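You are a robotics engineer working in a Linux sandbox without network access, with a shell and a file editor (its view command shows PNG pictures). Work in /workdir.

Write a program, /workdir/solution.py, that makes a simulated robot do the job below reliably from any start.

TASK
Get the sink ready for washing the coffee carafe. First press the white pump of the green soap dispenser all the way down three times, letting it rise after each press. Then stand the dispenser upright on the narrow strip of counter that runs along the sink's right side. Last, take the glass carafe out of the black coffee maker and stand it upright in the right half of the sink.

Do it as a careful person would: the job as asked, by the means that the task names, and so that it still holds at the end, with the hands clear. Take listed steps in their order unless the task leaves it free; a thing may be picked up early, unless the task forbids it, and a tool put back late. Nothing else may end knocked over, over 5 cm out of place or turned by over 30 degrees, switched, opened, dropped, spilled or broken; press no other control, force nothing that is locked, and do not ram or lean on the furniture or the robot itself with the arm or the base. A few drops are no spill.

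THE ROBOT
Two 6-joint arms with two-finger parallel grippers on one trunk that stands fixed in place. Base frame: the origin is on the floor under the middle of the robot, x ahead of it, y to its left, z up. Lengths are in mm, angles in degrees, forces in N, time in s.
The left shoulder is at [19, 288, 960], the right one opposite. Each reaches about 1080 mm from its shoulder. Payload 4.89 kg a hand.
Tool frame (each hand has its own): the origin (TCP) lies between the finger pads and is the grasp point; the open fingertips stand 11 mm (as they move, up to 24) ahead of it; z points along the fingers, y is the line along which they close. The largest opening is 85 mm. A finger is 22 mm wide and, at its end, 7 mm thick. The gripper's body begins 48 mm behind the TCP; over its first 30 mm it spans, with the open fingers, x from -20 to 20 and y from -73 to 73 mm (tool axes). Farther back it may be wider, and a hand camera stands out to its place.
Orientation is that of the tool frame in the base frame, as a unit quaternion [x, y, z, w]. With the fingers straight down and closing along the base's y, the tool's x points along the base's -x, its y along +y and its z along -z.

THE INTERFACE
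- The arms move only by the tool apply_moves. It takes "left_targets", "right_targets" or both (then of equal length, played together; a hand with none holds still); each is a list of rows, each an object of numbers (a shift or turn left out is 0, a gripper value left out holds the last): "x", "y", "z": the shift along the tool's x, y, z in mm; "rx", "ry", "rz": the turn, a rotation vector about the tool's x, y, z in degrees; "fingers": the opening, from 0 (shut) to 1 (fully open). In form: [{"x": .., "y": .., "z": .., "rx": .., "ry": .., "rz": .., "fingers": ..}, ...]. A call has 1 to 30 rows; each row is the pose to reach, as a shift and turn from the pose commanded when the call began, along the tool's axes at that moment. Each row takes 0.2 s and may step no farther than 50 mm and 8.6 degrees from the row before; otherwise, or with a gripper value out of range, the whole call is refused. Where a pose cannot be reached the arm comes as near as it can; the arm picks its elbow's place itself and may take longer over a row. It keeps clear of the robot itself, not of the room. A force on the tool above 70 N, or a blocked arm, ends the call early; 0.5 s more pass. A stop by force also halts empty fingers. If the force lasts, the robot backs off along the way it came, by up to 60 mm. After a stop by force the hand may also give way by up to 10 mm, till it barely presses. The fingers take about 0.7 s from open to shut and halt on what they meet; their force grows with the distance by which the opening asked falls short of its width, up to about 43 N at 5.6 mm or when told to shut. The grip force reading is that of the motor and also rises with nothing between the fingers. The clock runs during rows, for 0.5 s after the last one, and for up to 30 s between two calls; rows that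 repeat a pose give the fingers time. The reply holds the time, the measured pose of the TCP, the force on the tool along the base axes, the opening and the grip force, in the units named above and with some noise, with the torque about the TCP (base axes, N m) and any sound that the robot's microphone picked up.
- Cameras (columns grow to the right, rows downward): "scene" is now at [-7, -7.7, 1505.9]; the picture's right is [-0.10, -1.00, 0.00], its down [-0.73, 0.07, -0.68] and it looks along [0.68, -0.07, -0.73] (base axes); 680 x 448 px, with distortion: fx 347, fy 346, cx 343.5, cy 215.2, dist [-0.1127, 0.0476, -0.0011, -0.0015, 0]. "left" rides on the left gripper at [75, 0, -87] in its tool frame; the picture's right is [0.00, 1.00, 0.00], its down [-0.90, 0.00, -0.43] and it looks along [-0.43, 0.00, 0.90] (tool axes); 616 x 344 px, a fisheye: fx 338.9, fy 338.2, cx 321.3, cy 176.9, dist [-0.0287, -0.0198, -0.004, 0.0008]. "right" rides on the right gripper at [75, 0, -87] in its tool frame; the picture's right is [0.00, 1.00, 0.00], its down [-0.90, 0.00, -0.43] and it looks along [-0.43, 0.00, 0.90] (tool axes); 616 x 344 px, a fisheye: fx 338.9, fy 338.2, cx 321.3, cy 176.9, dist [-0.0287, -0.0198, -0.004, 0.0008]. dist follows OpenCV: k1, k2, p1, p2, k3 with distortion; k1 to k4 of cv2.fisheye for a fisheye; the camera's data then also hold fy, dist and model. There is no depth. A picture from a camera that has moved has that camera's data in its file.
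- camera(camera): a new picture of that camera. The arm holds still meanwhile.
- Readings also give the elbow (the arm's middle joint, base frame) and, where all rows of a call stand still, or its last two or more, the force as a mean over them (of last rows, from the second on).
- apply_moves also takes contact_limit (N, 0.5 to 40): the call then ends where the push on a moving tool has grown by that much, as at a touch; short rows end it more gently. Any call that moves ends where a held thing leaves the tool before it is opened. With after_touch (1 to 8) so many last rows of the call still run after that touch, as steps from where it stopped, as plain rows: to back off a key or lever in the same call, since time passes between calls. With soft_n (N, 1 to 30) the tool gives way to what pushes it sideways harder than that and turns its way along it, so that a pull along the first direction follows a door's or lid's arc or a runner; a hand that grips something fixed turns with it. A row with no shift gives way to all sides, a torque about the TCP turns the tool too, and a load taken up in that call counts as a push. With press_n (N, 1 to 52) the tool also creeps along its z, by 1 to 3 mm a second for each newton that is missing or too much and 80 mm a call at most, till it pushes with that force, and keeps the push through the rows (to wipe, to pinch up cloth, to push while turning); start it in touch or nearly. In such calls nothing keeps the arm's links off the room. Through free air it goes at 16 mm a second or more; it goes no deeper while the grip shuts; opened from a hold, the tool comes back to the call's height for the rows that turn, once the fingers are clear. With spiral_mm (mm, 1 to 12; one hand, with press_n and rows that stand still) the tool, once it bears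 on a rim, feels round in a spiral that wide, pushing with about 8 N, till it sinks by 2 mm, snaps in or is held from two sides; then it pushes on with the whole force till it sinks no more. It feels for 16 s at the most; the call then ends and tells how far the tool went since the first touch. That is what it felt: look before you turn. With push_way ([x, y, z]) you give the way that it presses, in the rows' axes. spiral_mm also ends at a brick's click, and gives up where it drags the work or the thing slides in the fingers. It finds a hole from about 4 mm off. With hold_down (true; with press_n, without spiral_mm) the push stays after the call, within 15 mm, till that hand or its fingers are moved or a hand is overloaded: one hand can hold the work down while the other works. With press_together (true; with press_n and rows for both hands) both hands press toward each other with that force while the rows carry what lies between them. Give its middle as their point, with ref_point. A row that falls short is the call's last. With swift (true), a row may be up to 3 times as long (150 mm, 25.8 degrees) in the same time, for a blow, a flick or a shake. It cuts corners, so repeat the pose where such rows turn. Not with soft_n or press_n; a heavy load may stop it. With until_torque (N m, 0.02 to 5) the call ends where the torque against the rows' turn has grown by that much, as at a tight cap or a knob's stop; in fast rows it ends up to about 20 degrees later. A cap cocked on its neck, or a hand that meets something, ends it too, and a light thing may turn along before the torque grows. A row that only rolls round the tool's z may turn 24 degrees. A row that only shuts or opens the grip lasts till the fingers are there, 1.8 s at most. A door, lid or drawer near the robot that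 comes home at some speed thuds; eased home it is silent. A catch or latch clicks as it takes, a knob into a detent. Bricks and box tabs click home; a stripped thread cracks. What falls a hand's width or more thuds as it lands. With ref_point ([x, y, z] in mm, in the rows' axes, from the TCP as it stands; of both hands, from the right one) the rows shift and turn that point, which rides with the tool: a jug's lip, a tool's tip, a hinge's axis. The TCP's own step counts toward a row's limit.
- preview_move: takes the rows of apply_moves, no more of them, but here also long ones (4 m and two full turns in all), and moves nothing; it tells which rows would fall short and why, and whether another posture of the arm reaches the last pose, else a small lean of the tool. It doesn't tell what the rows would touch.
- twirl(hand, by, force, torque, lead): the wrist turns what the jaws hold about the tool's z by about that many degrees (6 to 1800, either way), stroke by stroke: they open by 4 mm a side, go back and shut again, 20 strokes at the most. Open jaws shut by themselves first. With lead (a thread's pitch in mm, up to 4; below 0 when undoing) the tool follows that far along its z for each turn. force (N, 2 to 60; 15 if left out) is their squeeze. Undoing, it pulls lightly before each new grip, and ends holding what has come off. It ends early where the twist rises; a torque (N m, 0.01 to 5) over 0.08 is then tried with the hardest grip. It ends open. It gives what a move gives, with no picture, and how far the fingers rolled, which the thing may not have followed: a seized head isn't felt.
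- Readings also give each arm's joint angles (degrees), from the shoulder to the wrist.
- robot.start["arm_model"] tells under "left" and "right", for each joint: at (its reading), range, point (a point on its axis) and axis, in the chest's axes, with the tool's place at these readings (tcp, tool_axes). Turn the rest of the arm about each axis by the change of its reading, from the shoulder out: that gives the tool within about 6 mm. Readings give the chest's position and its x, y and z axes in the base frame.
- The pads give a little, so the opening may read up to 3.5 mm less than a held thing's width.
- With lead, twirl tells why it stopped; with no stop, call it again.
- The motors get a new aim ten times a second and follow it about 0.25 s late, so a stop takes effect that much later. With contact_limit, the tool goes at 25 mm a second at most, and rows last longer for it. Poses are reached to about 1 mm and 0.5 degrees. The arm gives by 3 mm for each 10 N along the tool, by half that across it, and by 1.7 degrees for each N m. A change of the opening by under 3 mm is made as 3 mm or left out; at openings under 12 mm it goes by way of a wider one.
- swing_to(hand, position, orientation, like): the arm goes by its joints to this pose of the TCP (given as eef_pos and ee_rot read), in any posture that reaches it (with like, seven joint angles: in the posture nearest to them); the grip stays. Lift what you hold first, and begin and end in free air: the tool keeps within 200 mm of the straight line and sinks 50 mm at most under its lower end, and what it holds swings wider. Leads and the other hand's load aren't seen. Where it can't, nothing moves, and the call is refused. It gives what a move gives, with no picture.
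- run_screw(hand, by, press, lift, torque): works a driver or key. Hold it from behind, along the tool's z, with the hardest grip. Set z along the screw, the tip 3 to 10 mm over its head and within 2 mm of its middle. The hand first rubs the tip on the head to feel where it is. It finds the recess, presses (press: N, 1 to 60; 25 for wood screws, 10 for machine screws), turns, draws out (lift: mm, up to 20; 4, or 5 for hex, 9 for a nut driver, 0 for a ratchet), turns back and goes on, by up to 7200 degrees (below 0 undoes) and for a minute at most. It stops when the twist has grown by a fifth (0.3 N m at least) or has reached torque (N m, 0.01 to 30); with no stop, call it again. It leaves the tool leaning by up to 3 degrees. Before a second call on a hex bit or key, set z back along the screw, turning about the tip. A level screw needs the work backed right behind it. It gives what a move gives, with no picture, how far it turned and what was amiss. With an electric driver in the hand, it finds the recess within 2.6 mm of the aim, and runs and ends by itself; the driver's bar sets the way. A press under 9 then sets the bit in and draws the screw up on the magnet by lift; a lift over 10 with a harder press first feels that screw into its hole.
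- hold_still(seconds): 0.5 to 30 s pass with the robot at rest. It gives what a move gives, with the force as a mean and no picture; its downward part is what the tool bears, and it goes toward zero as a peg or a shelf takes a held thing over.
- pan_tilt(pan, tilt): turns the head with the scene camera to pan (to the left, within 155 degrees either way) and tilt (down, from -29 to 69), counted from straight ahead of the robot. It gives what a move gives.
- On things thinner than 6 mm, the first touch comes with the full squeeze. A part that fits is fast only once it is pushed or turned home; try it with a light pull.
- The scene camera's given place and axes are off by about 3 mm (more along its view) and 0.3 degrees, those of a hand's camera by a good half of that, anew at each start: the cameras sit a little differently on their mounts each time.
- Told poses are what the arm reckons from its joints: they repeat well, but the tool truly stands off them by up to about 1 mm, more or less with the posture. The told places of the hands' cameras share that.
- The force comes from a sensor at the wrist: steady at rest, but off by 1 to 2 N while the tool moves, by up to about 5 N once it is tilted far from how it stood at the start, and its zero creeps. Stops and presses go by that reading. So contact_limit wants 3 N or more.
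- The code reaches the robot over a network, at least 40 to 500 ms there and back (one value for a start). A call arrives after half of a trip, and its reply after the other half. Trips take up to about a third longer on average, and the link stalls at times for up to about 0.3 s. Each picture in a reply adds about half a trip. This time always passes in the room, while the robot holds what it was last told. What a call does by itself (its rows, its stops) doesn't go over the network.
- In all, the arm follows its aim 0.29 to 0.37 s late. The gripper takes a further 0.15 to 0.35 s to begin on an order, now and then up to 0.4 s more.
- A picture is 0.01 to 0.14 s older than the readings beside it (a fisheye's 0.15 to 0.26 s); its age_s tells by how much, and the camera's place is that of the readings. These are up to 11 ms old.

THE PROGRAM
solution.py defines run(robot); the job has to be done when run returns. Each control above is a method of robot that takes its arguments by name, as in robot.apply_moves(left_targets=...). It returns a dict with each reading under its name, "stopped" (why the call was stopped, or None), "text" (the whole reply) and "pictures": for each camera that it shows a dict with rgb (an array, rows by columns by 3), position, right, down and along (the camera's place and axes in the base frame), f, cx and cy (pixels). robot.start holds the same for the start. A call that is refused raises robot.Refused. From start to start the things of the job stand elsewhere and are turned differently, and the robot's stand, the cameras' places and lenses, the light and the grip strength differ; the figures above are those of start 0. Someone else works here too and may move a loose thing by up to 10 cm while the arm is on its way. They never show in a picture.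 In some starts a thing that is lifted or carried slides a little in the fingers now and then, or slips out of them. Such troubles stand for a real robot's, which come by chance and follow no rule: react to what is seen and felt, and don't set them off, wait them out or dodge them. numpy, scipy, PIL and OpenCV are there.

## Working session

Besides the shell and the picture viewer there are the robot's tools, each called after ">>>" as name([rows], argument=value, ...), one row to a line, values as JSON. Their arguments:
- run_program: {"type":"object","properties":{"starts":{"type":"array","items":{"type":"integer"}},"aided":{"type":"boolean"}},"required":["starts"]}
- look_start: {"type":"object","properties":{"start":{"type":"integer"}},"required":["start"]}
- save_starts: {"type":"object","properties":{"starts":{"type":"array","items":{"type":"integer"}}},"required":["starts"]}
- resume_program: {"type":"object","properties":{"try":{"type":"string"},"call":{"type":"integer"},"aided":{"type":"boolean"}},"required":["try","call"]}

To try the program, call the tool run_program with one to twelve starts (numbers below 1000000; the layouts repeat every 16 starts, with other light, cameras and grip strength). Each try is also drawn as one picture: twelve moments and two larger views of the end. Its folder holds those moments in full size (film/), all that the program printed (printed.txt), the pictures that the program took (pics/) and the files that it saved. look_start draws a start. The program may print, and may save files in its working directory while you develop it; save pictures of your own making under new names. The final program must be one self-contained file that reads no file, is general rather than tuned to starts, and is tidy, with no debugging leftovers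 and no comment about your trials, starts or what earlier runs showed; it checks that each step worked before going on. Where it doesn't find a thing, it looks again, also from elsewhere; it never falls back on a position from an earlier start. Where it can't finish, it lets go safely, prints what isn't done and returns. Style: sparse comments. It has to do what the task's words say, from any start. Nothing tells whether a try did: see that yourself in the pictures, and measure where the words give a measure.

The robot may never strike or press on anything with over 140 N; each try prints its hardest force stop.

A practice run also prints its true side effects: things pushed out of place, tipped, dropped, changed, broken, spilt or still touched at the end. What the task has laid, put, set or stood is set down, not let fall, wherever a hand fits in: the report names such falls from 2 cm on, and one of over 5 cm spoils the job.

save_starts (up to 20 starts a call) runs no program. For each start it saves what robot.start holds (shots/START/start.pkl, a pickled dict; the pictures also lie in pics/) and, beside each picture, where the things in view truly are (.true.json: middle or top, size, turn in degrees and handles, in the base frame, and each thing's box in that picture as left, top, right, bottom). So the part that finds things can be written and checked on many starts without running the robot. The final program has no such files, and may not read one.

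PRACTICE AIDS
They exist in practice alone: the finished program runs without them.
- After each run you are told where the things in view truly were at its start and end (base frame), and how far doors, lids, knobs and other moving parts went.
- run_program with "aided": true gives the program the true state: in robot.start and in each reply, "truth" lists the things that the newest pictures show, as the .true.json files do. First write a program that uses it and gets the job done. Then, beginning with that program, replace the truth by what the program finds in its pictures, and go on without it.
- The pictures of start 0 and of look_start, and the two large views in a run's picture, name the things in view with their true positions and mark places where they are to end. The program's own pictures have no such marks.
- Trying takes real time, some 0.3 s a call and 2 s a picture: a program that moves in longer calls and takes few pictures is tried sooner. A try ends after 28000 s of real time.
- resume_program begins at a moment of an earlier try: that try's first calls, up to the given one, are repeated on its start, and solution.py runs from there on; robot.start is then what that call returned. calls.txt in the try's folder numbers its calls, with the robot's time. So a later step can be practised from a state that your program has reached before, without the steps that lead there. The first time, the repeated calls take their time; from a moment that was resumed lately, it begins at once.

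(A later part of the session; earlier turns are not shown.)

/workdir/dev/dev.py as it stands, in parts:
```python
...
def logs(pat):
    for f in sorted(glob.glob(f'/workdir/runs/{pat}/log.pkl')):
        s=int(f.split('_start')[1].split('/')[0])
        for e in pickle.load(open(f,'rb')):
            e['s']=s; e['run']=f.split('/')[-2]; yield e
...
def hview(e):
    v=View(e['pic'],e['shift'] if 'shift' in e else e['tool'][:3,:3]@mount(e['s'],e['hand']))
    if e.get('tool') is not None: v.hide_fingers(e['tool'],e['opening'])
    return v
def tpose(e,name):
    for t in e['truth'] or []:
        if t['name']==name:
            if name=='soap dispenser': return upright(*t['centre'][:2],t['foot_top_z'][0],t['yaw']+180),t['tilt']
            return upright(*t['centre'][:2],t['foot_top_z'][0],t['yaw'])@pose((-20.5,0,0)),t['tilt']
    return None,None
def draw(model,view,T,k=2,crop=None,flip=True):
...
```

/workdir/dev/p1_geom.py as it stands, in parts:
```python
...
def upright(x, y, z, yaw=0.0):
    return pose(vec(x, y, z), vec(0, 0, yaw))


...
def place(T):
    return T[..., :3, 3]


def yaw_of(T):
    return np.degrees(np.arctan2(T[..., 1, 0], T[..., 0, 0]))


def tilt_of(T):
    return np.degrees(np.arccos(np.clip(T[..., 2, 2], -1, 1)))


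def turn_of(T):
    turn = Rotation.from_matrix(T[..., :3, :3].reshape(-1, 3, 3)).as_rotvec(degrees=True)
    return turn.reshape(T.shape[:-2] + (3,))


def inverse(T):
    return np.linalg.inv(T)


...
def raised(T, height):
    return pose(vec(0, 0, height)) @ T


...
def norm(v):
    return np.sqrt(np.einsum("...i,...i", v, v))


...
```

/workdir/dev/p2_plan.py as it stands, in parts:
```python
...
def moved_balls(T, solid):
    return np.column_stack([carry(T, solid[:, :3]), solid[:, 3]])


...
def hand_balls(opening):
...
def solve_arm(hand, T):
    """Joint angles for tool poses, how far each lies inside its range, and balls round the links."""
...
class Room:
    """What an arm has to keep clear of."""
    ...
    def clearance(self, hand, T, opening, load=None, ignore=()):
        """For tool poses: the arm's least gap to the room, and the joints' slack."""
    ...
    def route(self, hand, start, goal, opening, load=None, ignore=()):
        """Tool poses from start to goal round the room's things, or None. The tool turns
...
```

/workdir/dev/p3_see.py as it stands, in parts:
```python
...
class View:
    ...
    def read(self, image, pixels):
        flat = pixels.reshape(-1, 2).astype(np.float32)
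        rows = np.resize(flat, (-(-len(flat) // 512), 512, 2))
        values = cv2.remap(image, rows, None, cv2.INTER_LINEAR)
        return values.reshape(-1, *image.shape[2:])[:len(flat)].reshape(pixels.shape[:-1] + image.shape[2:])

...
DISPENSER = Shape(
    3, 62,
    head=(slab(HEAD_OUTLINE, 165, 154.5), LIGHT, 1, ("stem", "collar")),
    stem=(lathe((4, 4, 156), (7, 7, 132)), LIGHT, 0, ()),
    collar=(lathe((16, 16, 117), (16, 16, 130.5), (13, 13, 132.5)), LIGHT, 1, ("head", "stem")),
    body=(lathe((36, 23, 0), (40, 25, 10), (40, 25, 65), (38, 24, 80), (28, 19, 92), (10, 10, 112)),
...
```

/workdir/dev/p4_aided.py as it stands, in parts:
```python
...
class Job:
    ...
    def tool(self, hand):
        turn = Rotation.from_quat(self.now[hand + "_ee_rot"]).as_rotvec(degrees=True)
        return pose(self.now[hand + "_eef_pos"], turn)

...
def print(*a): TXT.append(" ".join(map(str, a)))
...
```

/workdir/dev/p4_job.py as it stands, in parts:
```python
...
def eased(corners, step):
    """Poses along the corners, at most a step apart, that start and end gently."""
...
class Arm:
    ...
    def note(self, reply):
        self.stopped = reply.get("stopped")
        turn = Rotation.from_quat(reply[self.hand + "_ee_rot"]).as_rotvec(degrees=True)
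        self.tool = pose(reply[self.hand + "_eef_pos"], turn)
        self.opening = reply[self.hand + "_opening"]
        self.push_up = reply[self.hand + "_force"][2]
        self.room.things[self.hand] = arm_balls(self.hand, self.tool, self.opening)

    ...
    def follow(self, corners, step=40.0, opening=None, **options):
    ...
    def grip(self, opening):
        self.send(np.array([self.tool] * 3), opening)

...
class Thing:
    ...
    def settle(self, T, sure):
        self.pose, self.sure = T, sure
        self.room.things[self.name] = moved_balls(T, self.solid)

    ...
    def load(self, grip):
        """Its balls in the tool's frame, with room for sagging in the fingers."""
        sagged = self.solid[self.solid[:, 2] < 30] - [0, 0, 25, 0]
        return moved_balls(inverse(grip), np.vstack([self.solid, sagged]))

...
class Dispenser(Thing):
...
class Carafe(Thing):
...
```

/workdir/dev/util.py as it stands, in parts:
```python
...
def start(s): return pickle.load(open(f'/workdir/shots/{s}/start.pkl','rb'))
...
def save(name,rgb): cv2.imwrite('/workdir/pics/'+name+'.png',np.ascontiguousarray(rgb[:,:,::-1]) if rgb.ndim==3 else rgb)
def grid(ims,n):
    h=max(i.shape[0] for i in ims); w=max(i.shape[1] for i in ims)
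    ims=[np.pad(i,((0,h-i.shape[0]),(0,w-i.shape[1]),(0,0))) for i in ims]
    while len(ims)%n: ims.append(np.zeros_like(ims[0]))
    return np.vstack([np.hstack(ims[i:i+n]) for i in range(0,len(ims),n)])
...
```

```bash
cd /workdir/dev; sed -n '/^pump/,/shift disp/p' ../runs/011_start101/log.txt | cut -c1-220; cat ../runs/010_start101/calls.txt | sed -n 44,52p | cut -c1-300; ls ../runs/010_start101 ../runs/010_start101/pics; cat sheet.py; python sheet.py 010_start101 "[7,8,9,10,11,12]"
```

```text
pump None (1.2s)
  route 4 (0.6s)
 plan lean 0 at [  0.    0.  138.7] goal [110.  -3. 910.] yaw 140.0 merit 32.0 53.0 way gap 25 slack 50 (0.8s)
  route 4 (0.5s)
        #36 t 79.9 l n12 cl - at [565.  704.1 969.3] F [-0.2  1.3  0.8] o 64.4   
      picture 7
      again q 0.83 shift [ 0.1 -0.3  0. ]
  still_there dispenser True [564.9 703.3 760. ] 139 K [-65.6 289.2 760. ] yaw 139.2 [[564.0, 704.0, 828.0] yaw -39.0 tilt 0 [760.0, 897.0]] (0.1s)
        #38 t 84.7 l n17 cl 6 at [564.9 703.  898.7] F [0.6 0.3 0.4] o 64.4   
      picture 8
      again q 0.61 shift [ 0.7 -0.9  0. ]
  still_there dispenser True [565.6 702.4 760. ] 141 K [-64.9 288.3 760. ] yaw 141.2 [[564.0, 704.0, 828.0] yaw -39.0 tilt 0 [760.0, 897.0]] (0.1s)
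        #40 t 87.4 l n3 cl - at [564.9 703.  898.8] F [0.4 0.8 0.7] o 30.4   
        #41 t 89.8 l n8 cl - at [565.5 703.  918.4] F [ 0.5  0.3 -2.6] o 29.6 [[563.0, 701.0, 834.0] yaw -38.0 tilt 2 [765.0, 904.0]]  
 take dispenser True [565.6 702.4 760. ] 141 K [-64.9 288.3 760. ] yaw 141.2 [[563.0, 701.0, 834.0] yaw -38.0 tilt 2 [765.0, 904.0]] (0.8s)
        #42 t 92.7 l n10 cl 10 at [565.7 702.4 953.5] F [ 0.6 -0.1 -2.2] o 29.6 [[563.0, 700.0, 869.0] yaw -38.0 tilt 2 [800.0, 939.0]]  
 convey True (0.0s)
        #43 t 98.2 l n23 cl - at [ 740.9  410.3 1102. ] F [ 0.   0.8 -2.6] o 21.6 [[741.0, 411.0, 1012.0] yaw -29.0 tilt 1 [943.0, 1081.0]]  
 convey True (0.0s)
        #44 t 102.2 l n15 cl 4 at [ 740.7  410.3 1069. ] F [0.5 0.5 0.8] o 21.6 [[741.0, 412.0, 979.0] yaw -29.0 tilt 1 [910.0, 1048.0]] STOP stopped in row 15 (left hand): the force on the tool changed by as much as was
 set_down dispenser None [565.6 702.4 760. ] 141 K [-64.9 288.3 760. ] yaw 141.2 [[741.0, 412.0, 979.0] yaw -29.0 tilt 1 [910.0, 1048.0]] (0.0s)
        #45 t 104.3 l n3 cl - at [ 740.6  410.4 1068.7] F [0.4 0.9 0.1] o 64.4 [[742.0, 413.0, 978.0] yaw -29.0 tilt 0 [910.0, 1047.0]]  
        #46 t 108.6 l n17 cl 10 at [ 740.4  410.4 1138.2] F [-0.1  0.7 -0.2] o 64.4   
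 release dispenser None [740.4 411.  910. ] 140 K [110.  -3. 910.] yaw 140.0 [[742.0, 413.0, 978.0] yaw -29.0 tilt 0 [910.0, 1047.0]] (0.0s)
  route 4 (0.6s)
        #47 t 112.5 l n12 cl - at [ 715.2  454.5 1205.8] F [ 0.2  1.  -0.5] o 85.2   
      picture 9
  find q 0.34 (0.5s)
   find q 0.96 (0.8s)
  glimpse dispenser True [738.2 414.2 910. ] 156 K [107.6   0.1 910. ] yaw 156.4 [[742.0, 413.0, 978.0] yaw -29.0 tilt 0 [910.0, 1047.0]] (0.8s)
  route 1 (0.0s)
        #50 t 119.4 l n19 cl - at [ 618.4  381.7 1176. ] F [-0.2  0.1  0.9] o 85.2   
      picture 10
  find q 0.80 (0.8s)
 locate dispenser None [744.9 412.9 910. ] 150 K [113.5  -1.7 910. ] yaw 150.1 [[742.0, 413.0, 978.0] yaw -29.0 tilt 0 [910.0, 1047.0]] (2.7s)
shift dispenser None [744.9 412.9 910. ] 150 K [113.5  -1.7 910. ] yaw 150.1 [[742.0, 413.0, 978.0] yaw -29.0 tilt 0 [910.0, 1047.0]] (4.4s)
44 104.1 s apply_moves
45 106.8 s apply_moves
46 108.8 s apply_moves
47 113.1 s apply_moves
48 116.9 s apply_moves
49 117.2 s camera
50 121.4 s apply_moves
51 121.7 s camera
52 126.3 s apply_moves
../runs/010_start101:
calls.txt
film
film.png
log.pkl
log.txt
pics
printed.txt
solution.py

../runs/010_start101/pics:
000_left.json
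000_left.png
000_right.json
000_right.png
000_scene.json
000_scene.png
004_scene.json
004_scene.png
007_left.json
007_left.png
009_left.json
009_left.png
012_left.json
012_left.png
024_left.json
024_left.png
036_left.json
036_left.png
050_left.json
050_left.png
052_left.json
052_left.png
067_left.json
067_left.png
070_left.json
070_left.png
072_left.json
072_left.png
086_left.json
086_left.png
088_left.json
088_left.png
091_left.json
091_left.png
093_left.json
093_left.png
109_left.json
109_left.png
111_left.json
111_left.png
112_scene.json
112_scene.png
114_left.json
114_left.png
import sys,pickle,glob
from util import *
def log(run): return pickle.load(open(glob.glob(f'/workdir/runs/{run:03d}_*/log.pkl')[0],'rb'))
if __name__=='__main__':
    L=log(int(sys.argv[1])); idx=eval(sys.argv[2]) if len(sys.argv)>2 else range(len(L))
    ims=[]
    for i in idx:
        e=L[i]; im=(255*(e['pic']['rgb'][::-1,::-1]/255.)**0.75).astype(np.uint8)[:,98:498].copy()
        cv2.putText(im,f"{i} {e['tag']}",(5,335),0,0.6,(255,255,0),2); ims.append(im)
    save('o',grid(ims,4))Traceback (most recent call last):
  File "/workdir/dev/sheet.py", line 5, in <module>
    L=log(int(sys.argv[1])); idx=eval(sys.argv[2]) if len(sys.argv)>2 else range(len(L))
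          ~~~^^^^^^^^^^^^^
ValueError: invalid literal for int() with base 10: '010_start101'
```

View /workdir/pics/o.png

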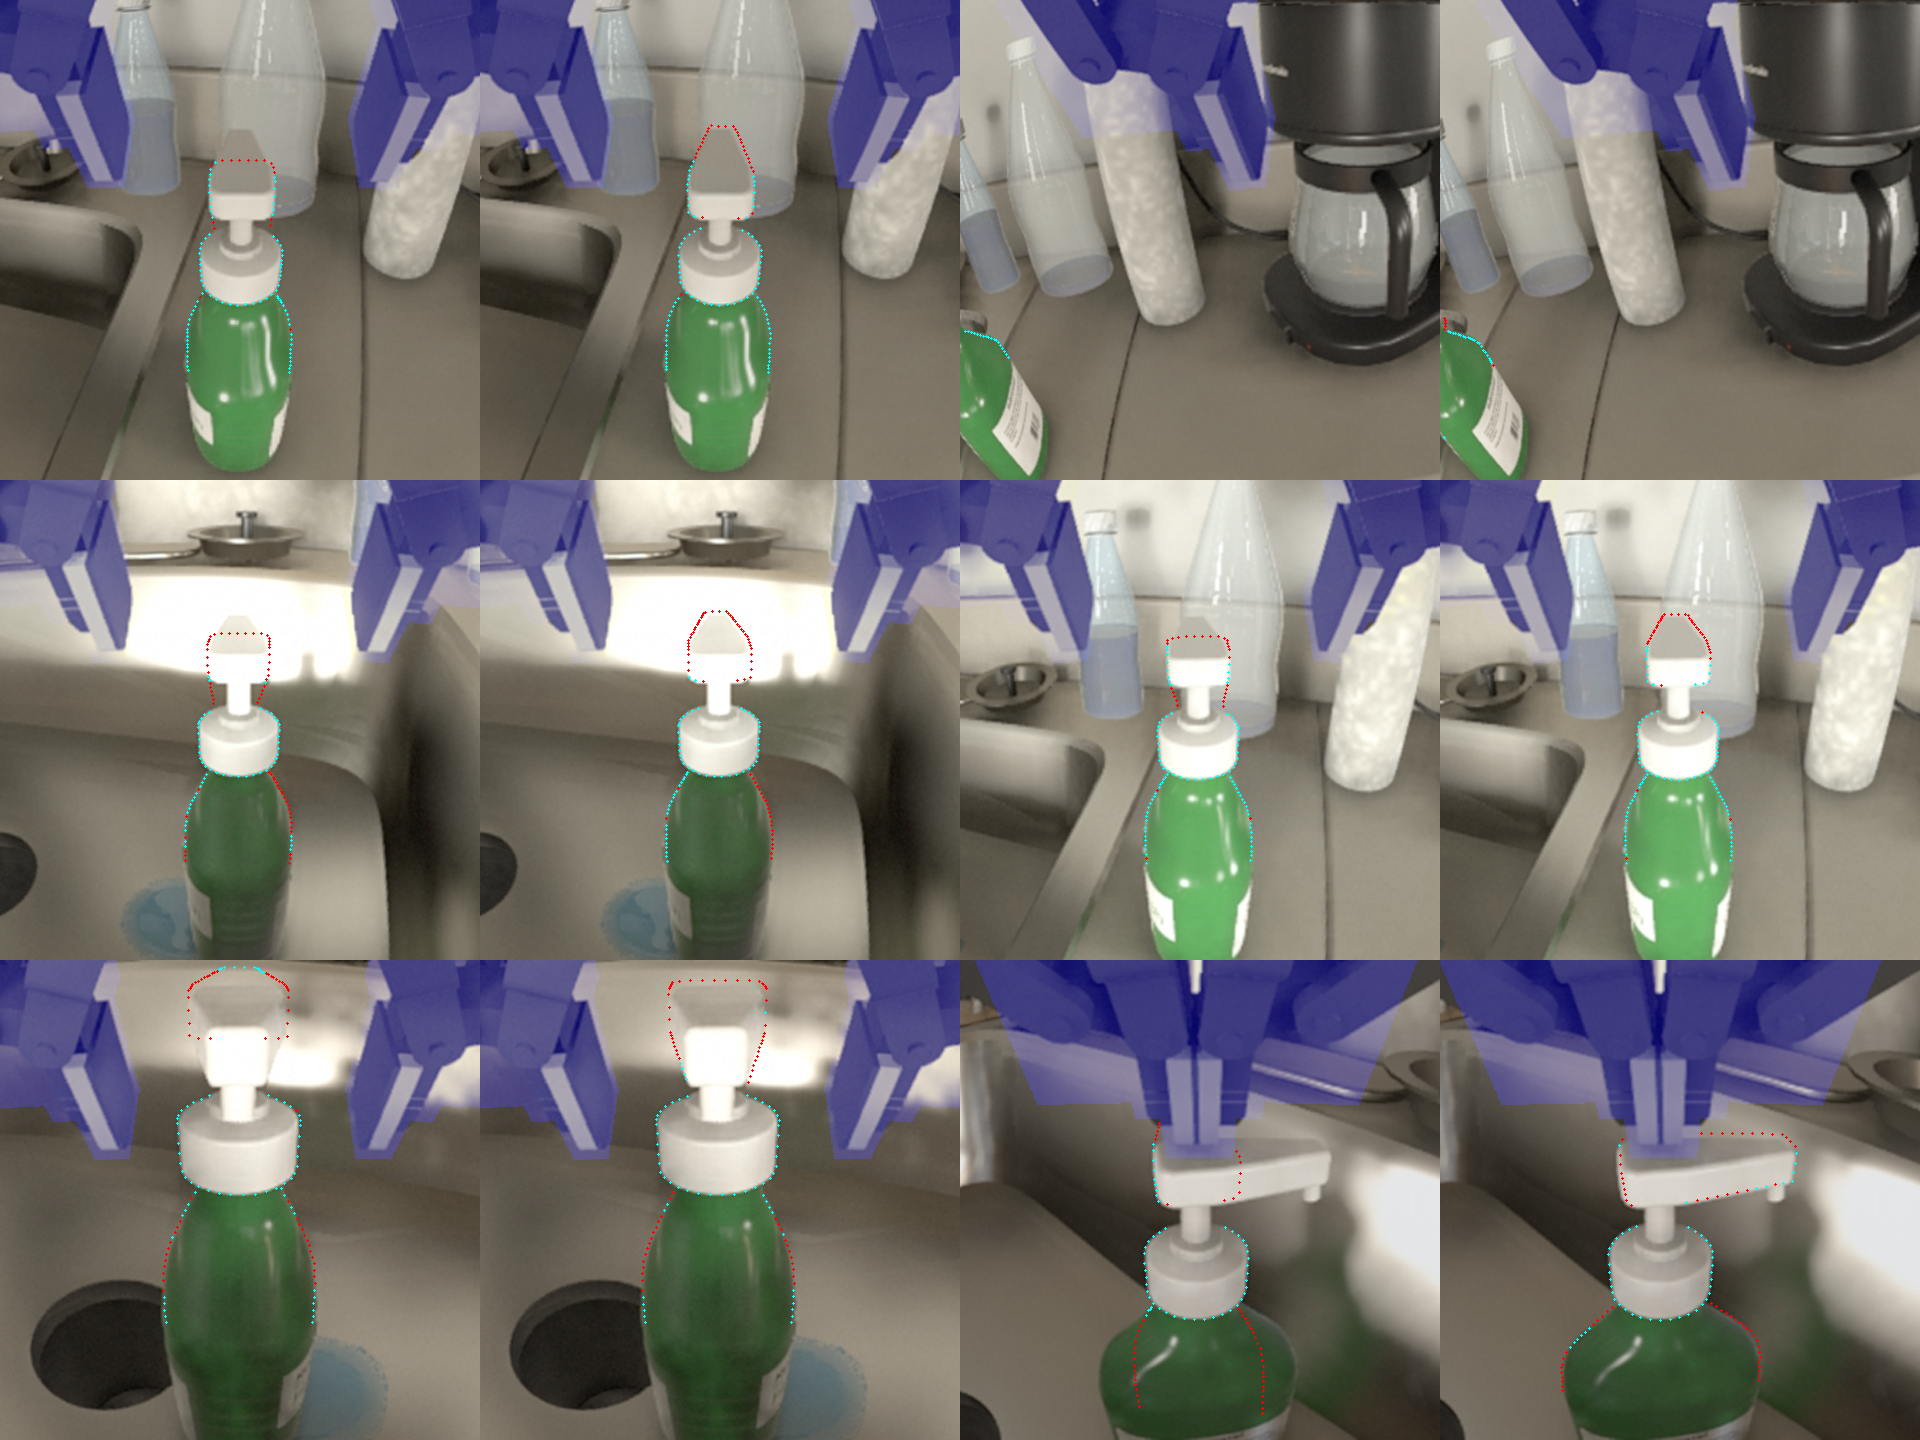

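```bash
cd /workdir/dev; cat > sheet.py <<'E'
import sys,pickle,glob
from util import *
ims=[]
for run,idx in zip(sys.argv[1::2],sys.argv[2::2]):
    L=pickle.load(open(glob.glob(f'/workdir/runs/{run}/log.pkl')[0],'rb'))
    for i in eval(idx):
        e=L[i]; im=(255*(e['pic']['rgb'][::-1,::-1]/255.)**0.75).astype(np.uint8)[:,98:498].copy()
        cv2.putText(im,f"{run} {i} {e['tag']}",(5,335),0,0.6,(255,255,0),2); ims.append(im)
save('o',grid(ims,3))
E
python sheet.py 010_start101 "[9,11,12]" 011_start101 "[8,9,10]"
cat > t16.py <<'E'
from dev import *
L=[e for e in logs('010_start101')]
for i in (8,9): print(place(L[i]['tool']), turn_of(L[i]['tool']), L[i]['tool'][:3,:3].round(2))
E
python t16.py
```

```text
[564.7 703.2 899.2] [ -48.1 -173.    -0.2] [[-0.9  0.5 -0. ]
 [ 0.5  0.9  0. ]
 [ 0.  -0.  -1. ]]
[ 715.   453.5 1205.6] [ -87.6 -152.    -4. ] [[-0.5  0.9 -0. ]
 [ 0.9  0.5  0.1]
 [ 0.1  0.  -1. ]]
```

View /workdir/pics/o.png

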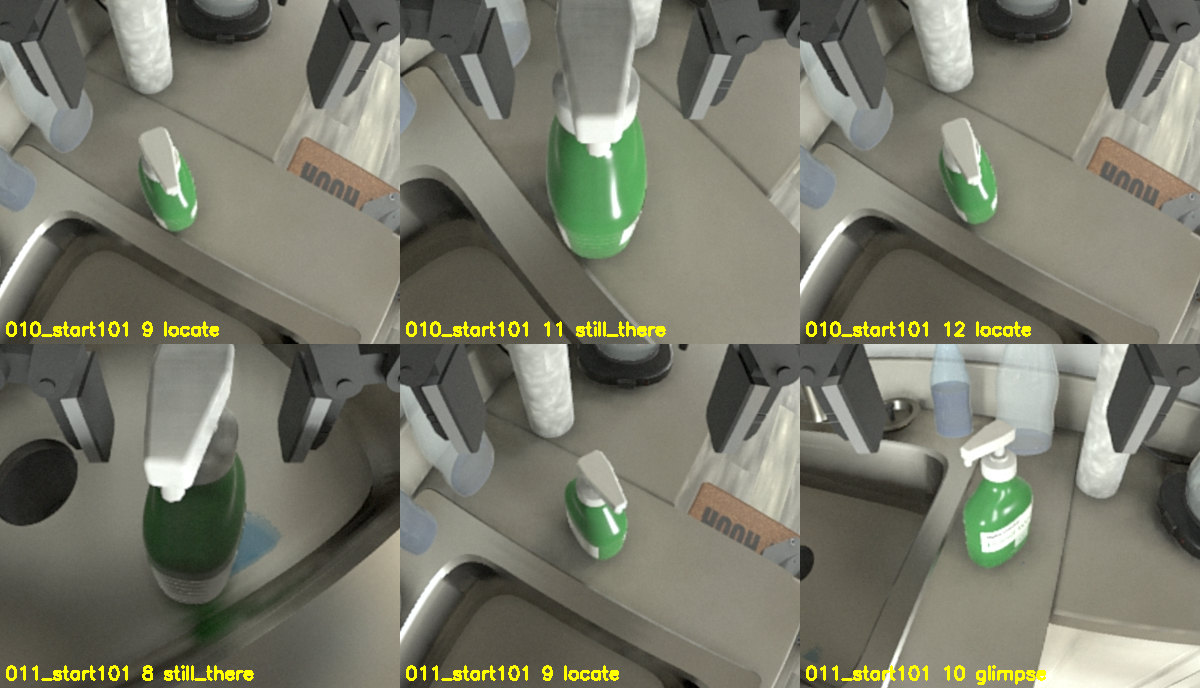

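```bash
cd /workdir/dev; grep survey ../runs/01[01]_start101/log.txt; cat > t16.py <<'E'
from dev import *
L=[e for e in logs('010_start101')]
room=Room(); room.kitchen=upright(630,413,0,0); room.machine=room.kitchen@upright(219,-280,910,118)
d=Dispenser(room); d.settle(upright(740,410,910,140),False)
Carafe(room).settle(raised(room.machine,32),False)
A=L[8]['tool'].copy(); A=L[11]['tool'].copy(); A[:3,3]=[739.7,410,1119]
B=L[9]['tool']
for T in (A,B): print(place(T),yaw_of(T),room.clearance('left',T[None],85), solve_arm('left',T)[0])
c=room.route('left',A,B,85)
for T in c: print(place(T),yaw_of(T),tilt_of(T))
P=eased([A,*c],40)
for T in P:
    hb=moved_balls(T,hand_balls(85)); db=room.things['dispenser']
    g=(norm(hb[:,None,:3]-db[:,:3])-hb[:,None,3]-db[:,3]).min()
    print(place(T),round(yaw_of(T)),room.clearance('left',T[None],85),round(g))
E
python t16.py; ls ../runs/011_start101/film
```

```text
../runs/010_start101/log.txt:survey K [629.6 415.3   0. ] -0.0 M [ 219.3 -278.   910. ] yaw 117.4 mount [ 2.3 -1.3 -0. ] (6.4s)
../runs/011_start101/log.txt:survey K [629.6 415.3   0. ] -0.0 M [ 219.3 -278.   910. ] yaw 117.4 mount [ 2.3 -1.3 -0. ] (5.5s)
[ 739.7  410.  1119. ] 139.86738841383143 (array([29.3]), array([57.7])) [-10.5  24.3  63.7  87.9  90.2 -50.6]
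[ 715.   453.5 1205.6] 120.10021427056408 (array([51.3]), array([44.9])) [-12.9  24.1  50.9  73.5  95.  -72.7]
[ 723.   455.3 1156.7] 130.44906922484114 178.5787664406863
[ 719.6  453.7 1166.2] 128.21115448478392 177.3177135659966
[ 720.8  459.5 1200.3] 120.84025994086517 176.06146119410923
[ 715.   453.5 1205.6] 120.10021427056408 174.8124852155136
[ 737.5  415.9 1123.9] 139 (array([34.]), array([57.3])) 47
[ 733.2  427.7 1133.8] 136 (array([43.3]), array([56.5])) 52
[ 726.6  445.5 1148.6] 132 (array([57.1]), array([55.2])) 62
[ 719.7  454.1 1168.7] 128 (array([59.9]), array([52.2])) 83
[ 720.3  457.3 1187.5] 124 (array([60.1]), array([48.3])) 102
[ 720.8  459.5 1200.2] 121 (array([59.9]), array([45.4])) 114
[ 715.8  454.3 1204.9] 120 (array([52.6]), array([45.])) 120
[ 715.   453.5 1205.6] 120 (array([51.3]), array([44.9])) 121
[ 715.   453.5 1205.6] 120 (array([51.3]), array([44.9])) 121
[ 715.   453.5 1205.6] 120 (array([51.3]), array([44.9])) 121
00_0s.png
01_17s.png
02_31s.png
03_51s.png
04_63s.png
05_80s.png
06_93s.png
07_112s.png
08_124s.png
09_152s.png
10_171s.png
11_188s.png
```

```bash
cd /workdir/dev; cat > t17.py <<'E'
from dev import *
L=[e for e in logs('011_start101')]
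for i in (9,10): print([ (t['name'],t['centre'],t.get('yaw'),t.get('tilt'),t.get('now')) for t in L[i]['truth'] if 'dispenser' in t['name']])
from PIL import Image
e=L[9]; v=hview(e); T,_=tpose(e,'soap dispenser')
ims=[draw(DISPENSER,v,upright(742,413,910,151),3,(500,500))]
im=np.array(Image.open('/workdir/runs/011_start101/film/07_112s.png').convert('RGB')); print(im.shape)
ims.append(cv2.resize(im[20:220,260:460],(500,500),interpolation=cv2.INTER_CUBIC))
save('o',sheet(ims,2))
E
python t17.py
```

```text
[('soap dispenser pump', [733.0, 417.0, 1068.0], None, None, -0.0), ('soap dispenser', [742.0, 413.0, 978.0], -29.0, 0, None)]
[('soap dispenser pump', [733.0, 417.0, 1068.0], None, None, -0.0), ('soap dispenser', [742.0, 413.0, 978.0], -29.0, 0, None)]
(400, 640, 3)
```

View /workdir/pics/o.png

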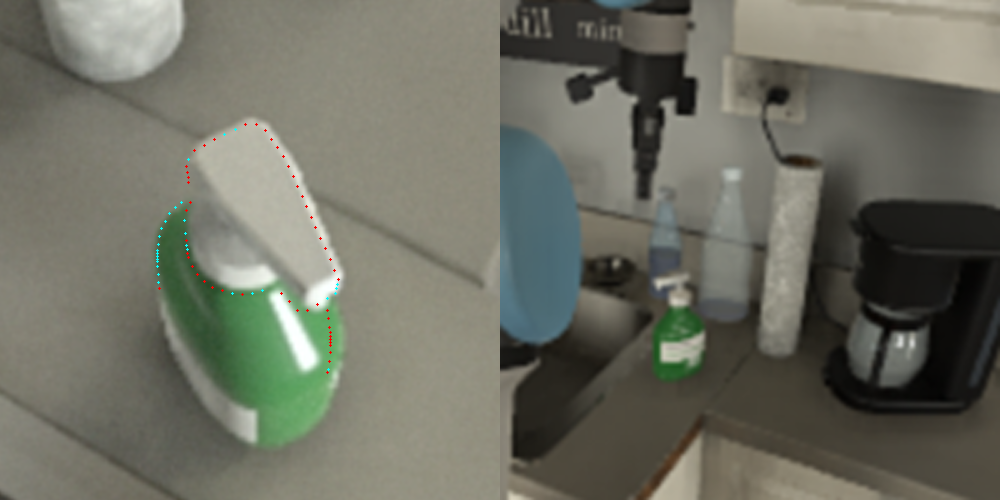

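```bash
cd /workdir/dev; cat > probe1.py <<'E'
def run(robot):
    def show(tag, r):
        t = [(t['centre'], t.get('yaw'), t.get('tilt')) for t in r.get('truth') or [] if t['name'] == 'soap dispenser']
        print(tag, r['t'], r['left_eef_pos'], r['left_force'], r['left_opening'], t)
    show('start', robot.start)
    show('open', robot.apply_moves(left_targets=[{'fingers': 64 / 85}] * 3))
    show('wait', robot.hold_still(seconds=0.5))
    for i in range(7):
        show('up', robot.apply_moves(left_targets=[{'z': -5}, {'z': -10}], contact_limit=10))
    show('wait', robot.hold_still(seconds=3))
E
cp probe1.py ../solution.py
```

```text
(no output)
```

>>> resume_program(try="010_start101", call=45, aided=true)

```text
start 101: the program ran to its end; ended at 123 s after 10 calls; force stops 0; side effects: none; picture: runs/012_start101/film.png
truly, at the start (base frame, mm): soap dispenser pump middle [556.0, 710.0, 918.0], slid to -0.0 (shut 0.0, open 13.0); soap dispenser middle [563.0, 704.0, 828.0], turned -39.0 degrees; sink counter top [630.0, 415.0, 910.0], turned -90.0 degrees; coffee carafe middle [827.0, 135.0, 997.0], turned -177.0 degrees; kitchen sink top [690.0, 639.0, 760.0], turned -90.0 degrees
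truly, at the end (base frame, mm): soap dispenser pump middle [742.0, 461.0, 1068.0], slid to -0.0 (shut 0.0, open 13.0); soap dispenser middle [749.0, 454.0, 978.0], turned -39.0 degrees; sink counter top [630.0, 415.0, 910.0], turned -90.0 degrees; coffee carafe middle [827.0, 135.0, 997.0], turned -177.0 degrees; kitchen sink top [690.0, 639.0, 760.0], turned -90.0 degrees; paper towel roll middle [875.0, 305.0, 1057.0], turned -90.0 degrees; lid middle [925.0, 422.0, 1153.0], turned -75.0 degrees; soap refill bottle middle [925.0, 422.0, 1034.0], turned -75.0 degrees; drip coffee maker cord middle [946.0, 282.0, 1055.0]; dish soap bottle middle [930.0, 535.0, 1007.0], turned -80.0 degrees; drip coffee maker plug middle [982.0, 382.0, 1255.0], turned -90.0 degrees; coffee maker switch middle [811.0, 206.0, 927.0], turned to -0.0 degrees (shut 0.0, open 14.0); coffee maker lid middle [865.0, 106.0, 1161.0], turned to -0.0 degrees (shut 0.0, open 58.0); drip coffee maker middle [863.0, 107.0, 1032.0], turned -152.0 degrees; sink stopper middle [932.0, 650.0, 932.0], turned -90.0 degrees
truly, parts that move: soap dispenser pump slides from 0 (shut) to 13 (open) mm: -0 at the start, -0 to 13 on the way, -0 at the end; faucet lever turns from 0 (shut) to 28 (open) degrees: -0 at the start, -0 to -0 on the way, -0 at the end; coffee maker switch turns from 0 (shut) to 14 (open) degrees: -0 at the start, -0 to -0 on the way, -0 at the end; coffee maker lid turns from 0 (shut) to 58 (open) degrees: -0 at the start, -0 to -0 on the way, -0 at the end
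start 106.8 [740.3, 409.9, 1049.0] [0.3, 0.1, -1.7] 30.4 [([739.0, 411.0, 979.0], -38.0, 1)]
open 108.8 [740.3, 410.0, 1049.2] [0.0, 1.1, -0.3] 64.0 [([750.0, 432.0, 980.0], -39.0, 8)]
wait 110.1 [740.3, 410.0, 1049.2] [-0.1, 1.1, 0.2] 64.0 [([750.0, 432.0, 980.0], -39.0, 8)]
up 111.4 [740.4, 410.2, 1059.3] [0.2, 0.5, 0.0] 64.0 [([751.0, 433.0, 980.0], -39.0, 7)]
up 112.6 [740.1, 410.2, 1069.3] [-0.2, 0.7, -0.4] 64.0 [([752.0, 435.0, 980.0], -39.0, 5)]
up 113.9 [739.6, 410.2, 1079.3] [-0.1, 1.3, -0.1] 64.0 [([752.0, 435.0, 980.0], -39.0, 5)]
up 115.2 [739.9, 410.1, 1089.6] [0.0, 0.4, -0.2] 64.0 [([743.0, 447.0, 980.0], -39.0, 8)]
up 116.5 [739.9, 410.1, 1099.4] [0.0, 0.1, 0.0] 64.0 [([749.0, 454.0, 979.0], -39.0, 0)]
up 117.8 [739.7, 409.9, 1109.1] [0.4, 0.0, 0.7] 64.0 [([749.0, 454.0, 978.0], -39.0, 0)]
up 119.0 [739.5, 409.8, 1119.0] [0.3, 0.6, -0.1] 64.0 [([749.0, 454.0, 978.0], -39.0, 0)]
wait 122.8 [739.6, 409.8, 1119.0] [0.4, 0.8, 0.2] 64.0 [([749.0, 454.0, 978.0], -39.0, 0)]
```

```bash
cd /workdir/dev; cat > probe1.py <<'E'
def run(robot):
    def show(tag, r):
        t = [(t['centre'], t.get('tilt')) for t in r.get('truth') or [] if t['name'].startswith('soap dispenser')]
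        print(tag, r['t'], r['left_eef_pos'], r['left_force'], r['left_opening'], t)
    show('start', robot.start)
    show('wait', robot.hold_still(seconds=1))
    for o in (29, 32.5, 36, 40, 48, 64):
        show('open', robot.apply_moves(left_targets=[{'fingers': o / 85}] * 3))
E
cp probe1.py ../solution.py
```

```text
(no output)
```

>>> resume_program(try="010_start101", call=45, aided=true)

```text
start 101: the program ran to its end; ended at 120 s after 7 calls; force stops 0; side effects: none; picture: runs/013_start101/film.png
truly, at the start (base frame, mm): soap dispenser pump middle [556.0, 710.0, 918.0], slid to -0.0 (shut 0.0, open 13.0); soap dispenser middle [563.0, 704.0, 828.0], turned -39.0 degrees; sink counter top [630.0, 415.0, 910.0], turned -90.0 degrees; coffee carafe middle [827.0, 135.0, 997.0], turned -177.0 degrees; kitchen sink top [690.0, 639.0, 760.0], turned -90.0 degrees
truly, at the end (base frame, mm): soap dispenser pump middle [732.0, 418.0, 1068.0], slid to -0.0 (shut 0.0, open 13.0); soap dispenser middle [740.0, 412.0, 978.0], turned -39.0 degrees; sink counter top [630.0, 415.0, 910.0], turned -90.0 degrees; coffee carafe middle [827.0, 135.0, 997.0], turned -177.0 degrees; kitchen sink top [690.0, 639.0, 760.0], turned -90.0 degrees; paper towel roll middle [875.0, 305.0, 1057.0], turned -90.0 degrees; soap refill bottle middle [925.0, 422.0, 1034.0], turned -75.0 degrees; lid middle [925.0, 422.0, 1153.0], turned -75.0 degrees; lid middle [930.0, 535.0, 1096.0], turned -80.0 degrees; dish soap bottle middle [930.0, 535.0, 1007.0], turned -80.0 degrees; drip coffee maker cord middle [946.0, 282.0, 1055.0]; coffee maker switch middle [811.0, 206.0, 927.0], turned to -0.0 degrees (shut 0.0, open 14.0); drip coffee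 maker plug middle [982.0, 382.0, 1255.0], turned -90.0 degrees; sink stopper middle [932.0, 650.0, 932.0], turned -90.0 degrees; drip coffee maker middle [863.0, 107.0, 1032.0], turned -152.0 degrees; coffee maker lid middle [865.0, 106.0, 1161.0], turned to -0.0 degrees (shut 0.0, open 58.0)
truly, parts that move: soap dispenser pump slides from 0 (shut) to 13 (open) mm: -0 at the start, -0 to -0 on the way, -0 at the end; coffee maker switch turns from 0 (shut) to 14 (open) degrees: -0 at the start, -0 to -0 on the way, -0 at the end; coffee maker lid turns from 0 (shut) to 58 (open) degrees: -0 at the start, -0 to -0 on the way, -0 at the end
start 106.8 [740.3, 409.9, 1049.0] [0.3, 0.1, -1.7] 30.4 [([731.0, 416.0, 1069.0], None), ([739.0, 411.0, 979.0], 1)]
wait 108.6 [740.3, 410.0, 1049.2] [0.4, 0.3, -2.5] 30.4 [([731.0, 416.0, 1069.0], None), ([739.0, 411.0, 979.0], 1)]
open 110.6 [740.4, 410.0, 1049.0] [0.7, 0.8, 0.2] 30.4 [([731.0, 417.0, 1069.0], None), ([739.0, 411.0, 979.0], 1)]
open 112.7 [740.3, 410.0, 1049.0] [0.9, 1.0, 0.7] 33.2 [([732.0, 418.0, 1068.0], None), ([740.0, 412.0, 979.0], 0)]
open 114.2 [740.2, 409.9, 1049.0] [0.6, 0.4, 0.3] 36.0 [([732.0, 418.0, 1068.0], None), ([740.0, 412.0, 978.0], 0)]
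open 116.1 [740.2, 410.0, 1049.0] [0.6, 0.3, 0.1] 40.0 [([732.0, 418.0, 1068.0], None), ([740.0, 412.0, 978.0], 0)]
open 117.9 [740.2, 410.0, 1049.0] [1.0, 0.6, 0.0] 48.0 [([732.0, 418.0, 1068.0], None), ([740.0, 412.0, 978.0], 0)]
open 120.0 [740.2, 410.0, 1049.0] [0.8, 0.7, 0.3] 64.0 [([732.0, 418.0, 1068.0], None), ([740.0, 412.0, 978.0], 0)]
```

```bash
cd /workdir/dev; cat > probe1.py <<'E'
def run(robot):
    def show(tag, r):
        t = [(t['centre'], t.get('tilt')) for t in r.get('truth') or [] if t['name'].startswith('soap dispenser')]
        print(tag, r['t'], r['left_eef_pos'], r['left_force'], r['left_opening'], t)
    w = robot.start['left_opening']
    show('open', robot.apply_moves(left_targets=[{'fingers': o / 85} for o in (w - 1, w - 1, w + 3, w + 3, w + 7, w + 7, 64)]))
    show('wait', robot.hold_still(seconds=1))
E
cp probe1.py ../solution.py
```

```text
(no output)
```

>>> resume_program(try="010_start101", call=45, aided=true)

```text
start 101: the program ran to its end; ended at 112 s after 2 calls; force stops 0; side effects: hand soap is still touched; picture: runs/014_start101/film.png
truly, at the start (base frame, mm): soap dispenser pump middle [556.0, 710.0, 918.0], slid to -0.0 (shut 0.0, open 13.0); soap dispenser middle [563.0, 704.0, 828.0], turned -39.0 degrees; sink counter top [630.0, 415.0, 910.0], turned -90.0 degrees; coffee carafe middle [827.0, 135.0, 997.0], turned -177.0 degrees; kitchen sink top [690.0, 639.0, 760.0], turned -90.0 degrees
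truly, at the end (base frame, mm): soap dispenser pump middle [737.0, 429.0, 1069.0], slid to -0.0 (shut 0.0, open 13.0); soap dispenser middle [750.0, 430.0, 980.0], turned -40.0 degrees; sink counter top [630.0, 415.0, 910.0], turned -90.0 degrees; coffee carafe middle [827.0, 135.0, 997.0], turned -177.0 degrees; kitchen sink top [690.0, 639.0, 760.0], turned -90.0 degrees; paper towel roll middle [875.0, 305.0, 1057.0], turned -90.0 degrees; soap refill bottle middle [925.0, 422.0, 1034.0], turned -75.0 degrees; lid middle [925.0, 422.0, 1153.0], turned -75.0 degrees; lid middle [930.0, 535.0, 1096.0], turned -80.0 degrees; dish soap bottle middle [930.0, 535.0, 1007.0], turned -80.0 degrees; drip coffee maker cord middle [946.0, 282.0, 1055.0]; coffee maker switch middle [811.0, 206.0, 927.0], turned to -0.0 degrees (shut 0.0, open 14.0); drip coffee maker plug middle [982.0, 382.0, 1255.0], turned -90.0 degrees; sink stopper middle [932.0, 650.0, 932.0], turned -90.0 degrees; drip coffee maker middle [863.0, 107.0, 1032.0], turned -152.0 degrees; coffee maker lid middle [865.0, 106.0, 1161.0], turned to -0.0 degrees (shut 0.0, open 58.0)
truly, parts that move: soap dispenser pump slides from 0 (shut) to 13 (open) mm: -0 at the start, -0 to -0 on the way, -0 at the end; coffee maker switch turns from 0 (shut) to 14 (open) degrees: -0 at the start, -0 to -0 on the way, -0 at the end; coffee maker lid turns from 0 (shut) to 58 (open) degrees: -0 at the start, -0 to -0 on the way, -0 at the end
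open 109.6 [740.3, 410.2, 1049.3] [0.8, 0.9, 0.5] 64.4 [([737.0, 430.0, 1069.0], None), ([750.0, 430.0, 980.0], 6)]
wait 111.4 [740.2, 410.1, 1049.2] [0.7, 0.5, 0.0] 64.4 [([737.0, 429.0, 1069.0], None), ([750.0, 430.0, 980.0], 6)]
```

>>> resume_program(try="010_start101", call=59, aided=true)

```text
start 101: the program ran to its end; ended at 148 s after 2 calls; force stops 0; side effects: none; picture: runs/015_start101/film.png
truly, at the start (base frame, mm): soap dispenser pump middle [556.0, 710.0, 918.0], slid to -0.0 (shut 0.0, open 13.0); soap dispenser middle [563.0, 704.0, 828.0], turned -39.0 degrees; sink counter top [630.0, 415.0, 910.0], turned -90.0 degrees; coffee carafe middle [827.0, 135.0, 997.0], turned -177.0 degrees; kitchen sink top [690.0, 639.0, 760.0], turned -90.0 degrees
truly, at the end (base frame, mm): soap dispenser pump middle [741.0, 429.0, 1068.0], slid to -0.0 (shut 0.0, open 13.0); soap dispenser middle [749.0, 422.0, 978.0], turned -39.0 degrees; sink counter top [630.0, 415.0, 910.0], turned -90.0 degrees; coffee carafe middle [827.0, 135.0, 997.0], turned -177.0 degrees; kitchen sink top [690.0, 639.0, 760.0], turned -90.0 degrees; paper towel roll middle [875.0, 305.0, 1057.0], turned -90.0 degrees; soap refill bottle middle [925.0, 422.0, 1034.0], turned -75.0 degrees; lid middle [925.0, 422.0, 1153.0], turned -75.0 degrees; lid middle [930.0, 535.0, 1096.0], turned -80.0 degrees; dish soap bottle middle [930.0, 535.0, 1007.0], turned -80.0 degrees; drip coffee maker cord middle [946.0, 282.0, 1055.0]; coffee maker switch middle [811.0, 206.0, 927.0], turned to -0.0 degrees (shut 0.0, open 14.0); drip coffee maker plug middle [982.0, 382.0, 1255.0], turned -90.0 degrees; sink stopper middle [932.0, 650.0, 932.0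], turned -90.0 degrees; drip coffee maker middle [863.0, 107.0, 1032.0], turned -152.0 degrees; coffee maker lid middle [865.0, 106.0, 1161.0], turned to -0.0 degrees (shut 0.0, open 58.0)
truly, parts that move: soap dispenser pump slides from 0 (shut) to 13 (open) mm: -0 at the start, -0 to -0 on the way, -0 at the end; coffee maker switch turns from 0 (shut) to 14 (open) degrees: -0 at the start, -0 to -0 on the way, -0 at the end; coffee maker lid turns from 0 (shut) to 58 (open) degrees: -0 at the start, -0 to -0 on the way, -0 at the end
open 146.5 [740.4, 410.8, 1048.9] [-0.3, 0.9, 0.4] 64.4 [([741.0, 429.0, 1068.0], None), ([749.0, 422.0, 978.0], 0)]
wait 148.3 [740.4, 410.8, 1048.9] [0.0, 0.9, 0.0] 64.4 [([741.0, 429.0, 1068.0], None), ([749.0, 422.0, 978.0], 0)]
```

```bash
cd /workdir/dev; cat > probe2.py <<'E'

def run(robot):
    np.set_printoptions(precision=0, suppress=True)
    last = {}
    class R:
        start = robot.start
        def __getattr__(s, n):
            def call(**k):
                r = getattr(robot, n)(**k)
                for t in r.get('truth') or []:
                    if t['name'] == 'soap dispenser': last.update(t)
                return r
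            return call
    arm = Arm.__new__(Arm); arm.robot, arm.hand, arm.room = R(), 'left', Room(); arm.note(robot.start)
    home = arm.tool.copy()
    def quick(): arm.grip(64)
    def two(): arm.grip(arm.opening + 3); arm.grip(64)
    def three(): w = arm.opening; arm.grip(w - 1); arm.grip(w + 5); arm.grip(64)
    def firm(): arm.follow([raised(arm.tool, -2.5)], 2); arm.grip(64)
    def wait(): arm.wait(1.5); arm.grip(64)
    res = {}
    arm.wait(0.5)
    for n in range(5):
        for f in (three, quick, two, firm, wait):
            c = np.array(last['centre']); w = arm.opening
            f(); arm.wait(0.5)
            res.setdefault(f.__name__, []).append((round(w), int(norm(np.array(last['centre']) - c)), last['tilt']))
            if last['tilt'] > 1:
                arm.grip(0); arm.follow([raised(arm.tool, 10)], 5); arm.follow([raised(arm.tool, -25)], 2.5, contact_limit=4); three()
            T = upright(*last['centre'][:2], 910, last['yaw'] + 180) @ inverse(upright(*place(home)[:2], 910, yaw_of(home))) @ home
            arm.follow([T], 5, contact_limit=6); arm.grip(0)
            arm.follow([raised(T, 12), raised(home, 12)], 5)
            arm.follow([raised(home, -15)], 2.5, contact_limit=4)
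    for k, v in res.items(): print(k, v)
E
cat p1_geom.py p2_plan.py p3_see.py p4_job.py probe2.py > ../solution.py
```

```text
(no output)
```

>>> resume_program(try="010_start101", call=45, aided=true)

```text
start 101: the program ran to its end; ended at 494 s after 194 calls; force stops 0; side effects: hand soap is still touched; picture: runs/016_start101/film.png
truly, at the start (base frame, mm): soap dispenser pump middle [556.0, 710.0, 918.0], slid to -0.0 (shut 0.0, open 13.0); soap dispenser middle [563.0, 704.0, 828.0], turned -39.0 degrees; sink counter top [630.0, 415.0, 910.0], turned -90.0 degrees; coffee carafe middle [827.0, 135.0, 997.0], turned -177.0 degrees; kitchen sink top [690.0, 639.0, 760.0], turned -90.0 degrees
truly, at the end (base frame, mm): soap dispenser pump middle [731.0, 413.0, 1069.0], slid to -0.0 (shut 0.0, open 13.0); soap dispenser middle [742.0, 413.0, 979.0], turned -30.0 degrees; sink counter top [630.0, 415.0, 910.0], turned -90.0 degrees; coffee carafe middle [827.0, 135.0, 997.0], turned -177.0 degrees; kitchen sink top [690.0, 639.0, 760.0], turned -90.0 degrees; paper towel roll middle [875.0, 305.0, 1057.0], turned -90.0 degrees; soap refill bottle middle [925.0, 422.0, 1034.0], turned -75.0 degrees; lid middle [925.0, 422.0, 1153.0], turned -75.0 degrees; lid middle [930.0, 535.0, 1096.0], turned -80.0 degrees; dish soap bottle middle [930.0, 535.0, 1007.0], turned -80.0 degrees; drip coffee maker cord middle [946.0, 282.0, 1055.0]; coffee maker switch middle [811.0, 206.0, 927.0], turned to -0.0 degrees (shut 0.0, open 14.0); drip coffee maker plug middle [982.0, 382.0, 1255.0], turned -90.0 degrees; sink stopper middle [932.0, 650.0, 932.0], turned -90.0 degrees; drip coffee maker middle [863.0, 107.0, 1032.0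], turned -152.0 degrees; coffee maker lid middle [865.0, 106.0, 1161.0], turned to -0.0 degrees (shut 0.0, open 58.0)
truly, parts that move: soap dispenser pump slides from 0 (shut) to 13 (open) mm: -0 at the start, -0 to 0.3 on the way, -0 at the end; coffee maker switch turns from 0 (shut) to 14 (open) degrees: -0 at the start, -0 to -0 on the way, -0 at the end; coffee maker lid turns from 0 (shut) to 58 (open) degrees: -0 at the start, -0 to -0 on the way, -0 at the end
three [(30, 8, 0), (31, 17, 1), (31, 21, 6), (31, 1, 0), (31, 6, 0)]
quick [(31, 1, 0), (31, 20, 5), (31, 1, 0), (31, 8, 0), (31, 1, 0)]
two [(31, 17, 0), (31, 19, 4), (31, 1, 0), (31, 1, 0), (31, 5, 0)]
firm [(31, 5, 0), (31, 3, 0), (31, 5, 0), (31, 4, 0), (31, 1, 0)]
wait [(31, 1, 0), (31, 1, 0), (31, 1, 0), (31, 1, 0), (31, 1, 0)]
```

```bash
cd /workdir/dev; python - <<'E'
s=open('probe2.py').read()
a=s.index("    def quick()"); b=s.index("    res = {}")
s=s[:a]+'''    info = []
    def quick(): arm.grip(64)
    def wait1(): arm.wait(1.0); info.append(round(arm.push_up, 1)); arm.grip(64)
    def borne():
        for _ in range(4):
            arm.wait(1.0); info.append(round(arm.push_up, 1))
            if arm.push_up > -0.3: break
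            arm.follow([raised(arm.tool, -1.0)], 2)
        arm.grip(64)
    def three(): w = arm.opening; arm.grip(w - 1); arm.grip(w + 5); arm.grip(64)
    def borne3():
        for _ in range(4):
            arm.wait(1.0); info.append(round(arm.push_up, 1))
            if arm.push_up > -0.3: break
            arm.follow([raised(arm.tool, -1.0)], 2)
        arm.grip(arm.opening + 3); arm.grip(64)
    rng = np.random.default_rng(1)
'''+s[b:]
s=s.replace("for n in range(5):\n        for f in (three, quick, two, firm, wait):","for n in range(9):\n        for f in rng.permutation([quick, wait1, borne, borne3]):")
s=s.replace("(round(w), int(norm(np.array(last['centre']) - c)), last['tilt']))","f\"{int(norm(np.array(last['centre']) - c))}{info}\"); info.clear()")
s=s.replace("print(k, v)","print(k, *v)")
open('probe2.py','w').write(s)
E
cat p1_geom.py p2_plan.py p3_see.py p4_job.py probe2.py > ../solution.py
```

```text
(no output)
```

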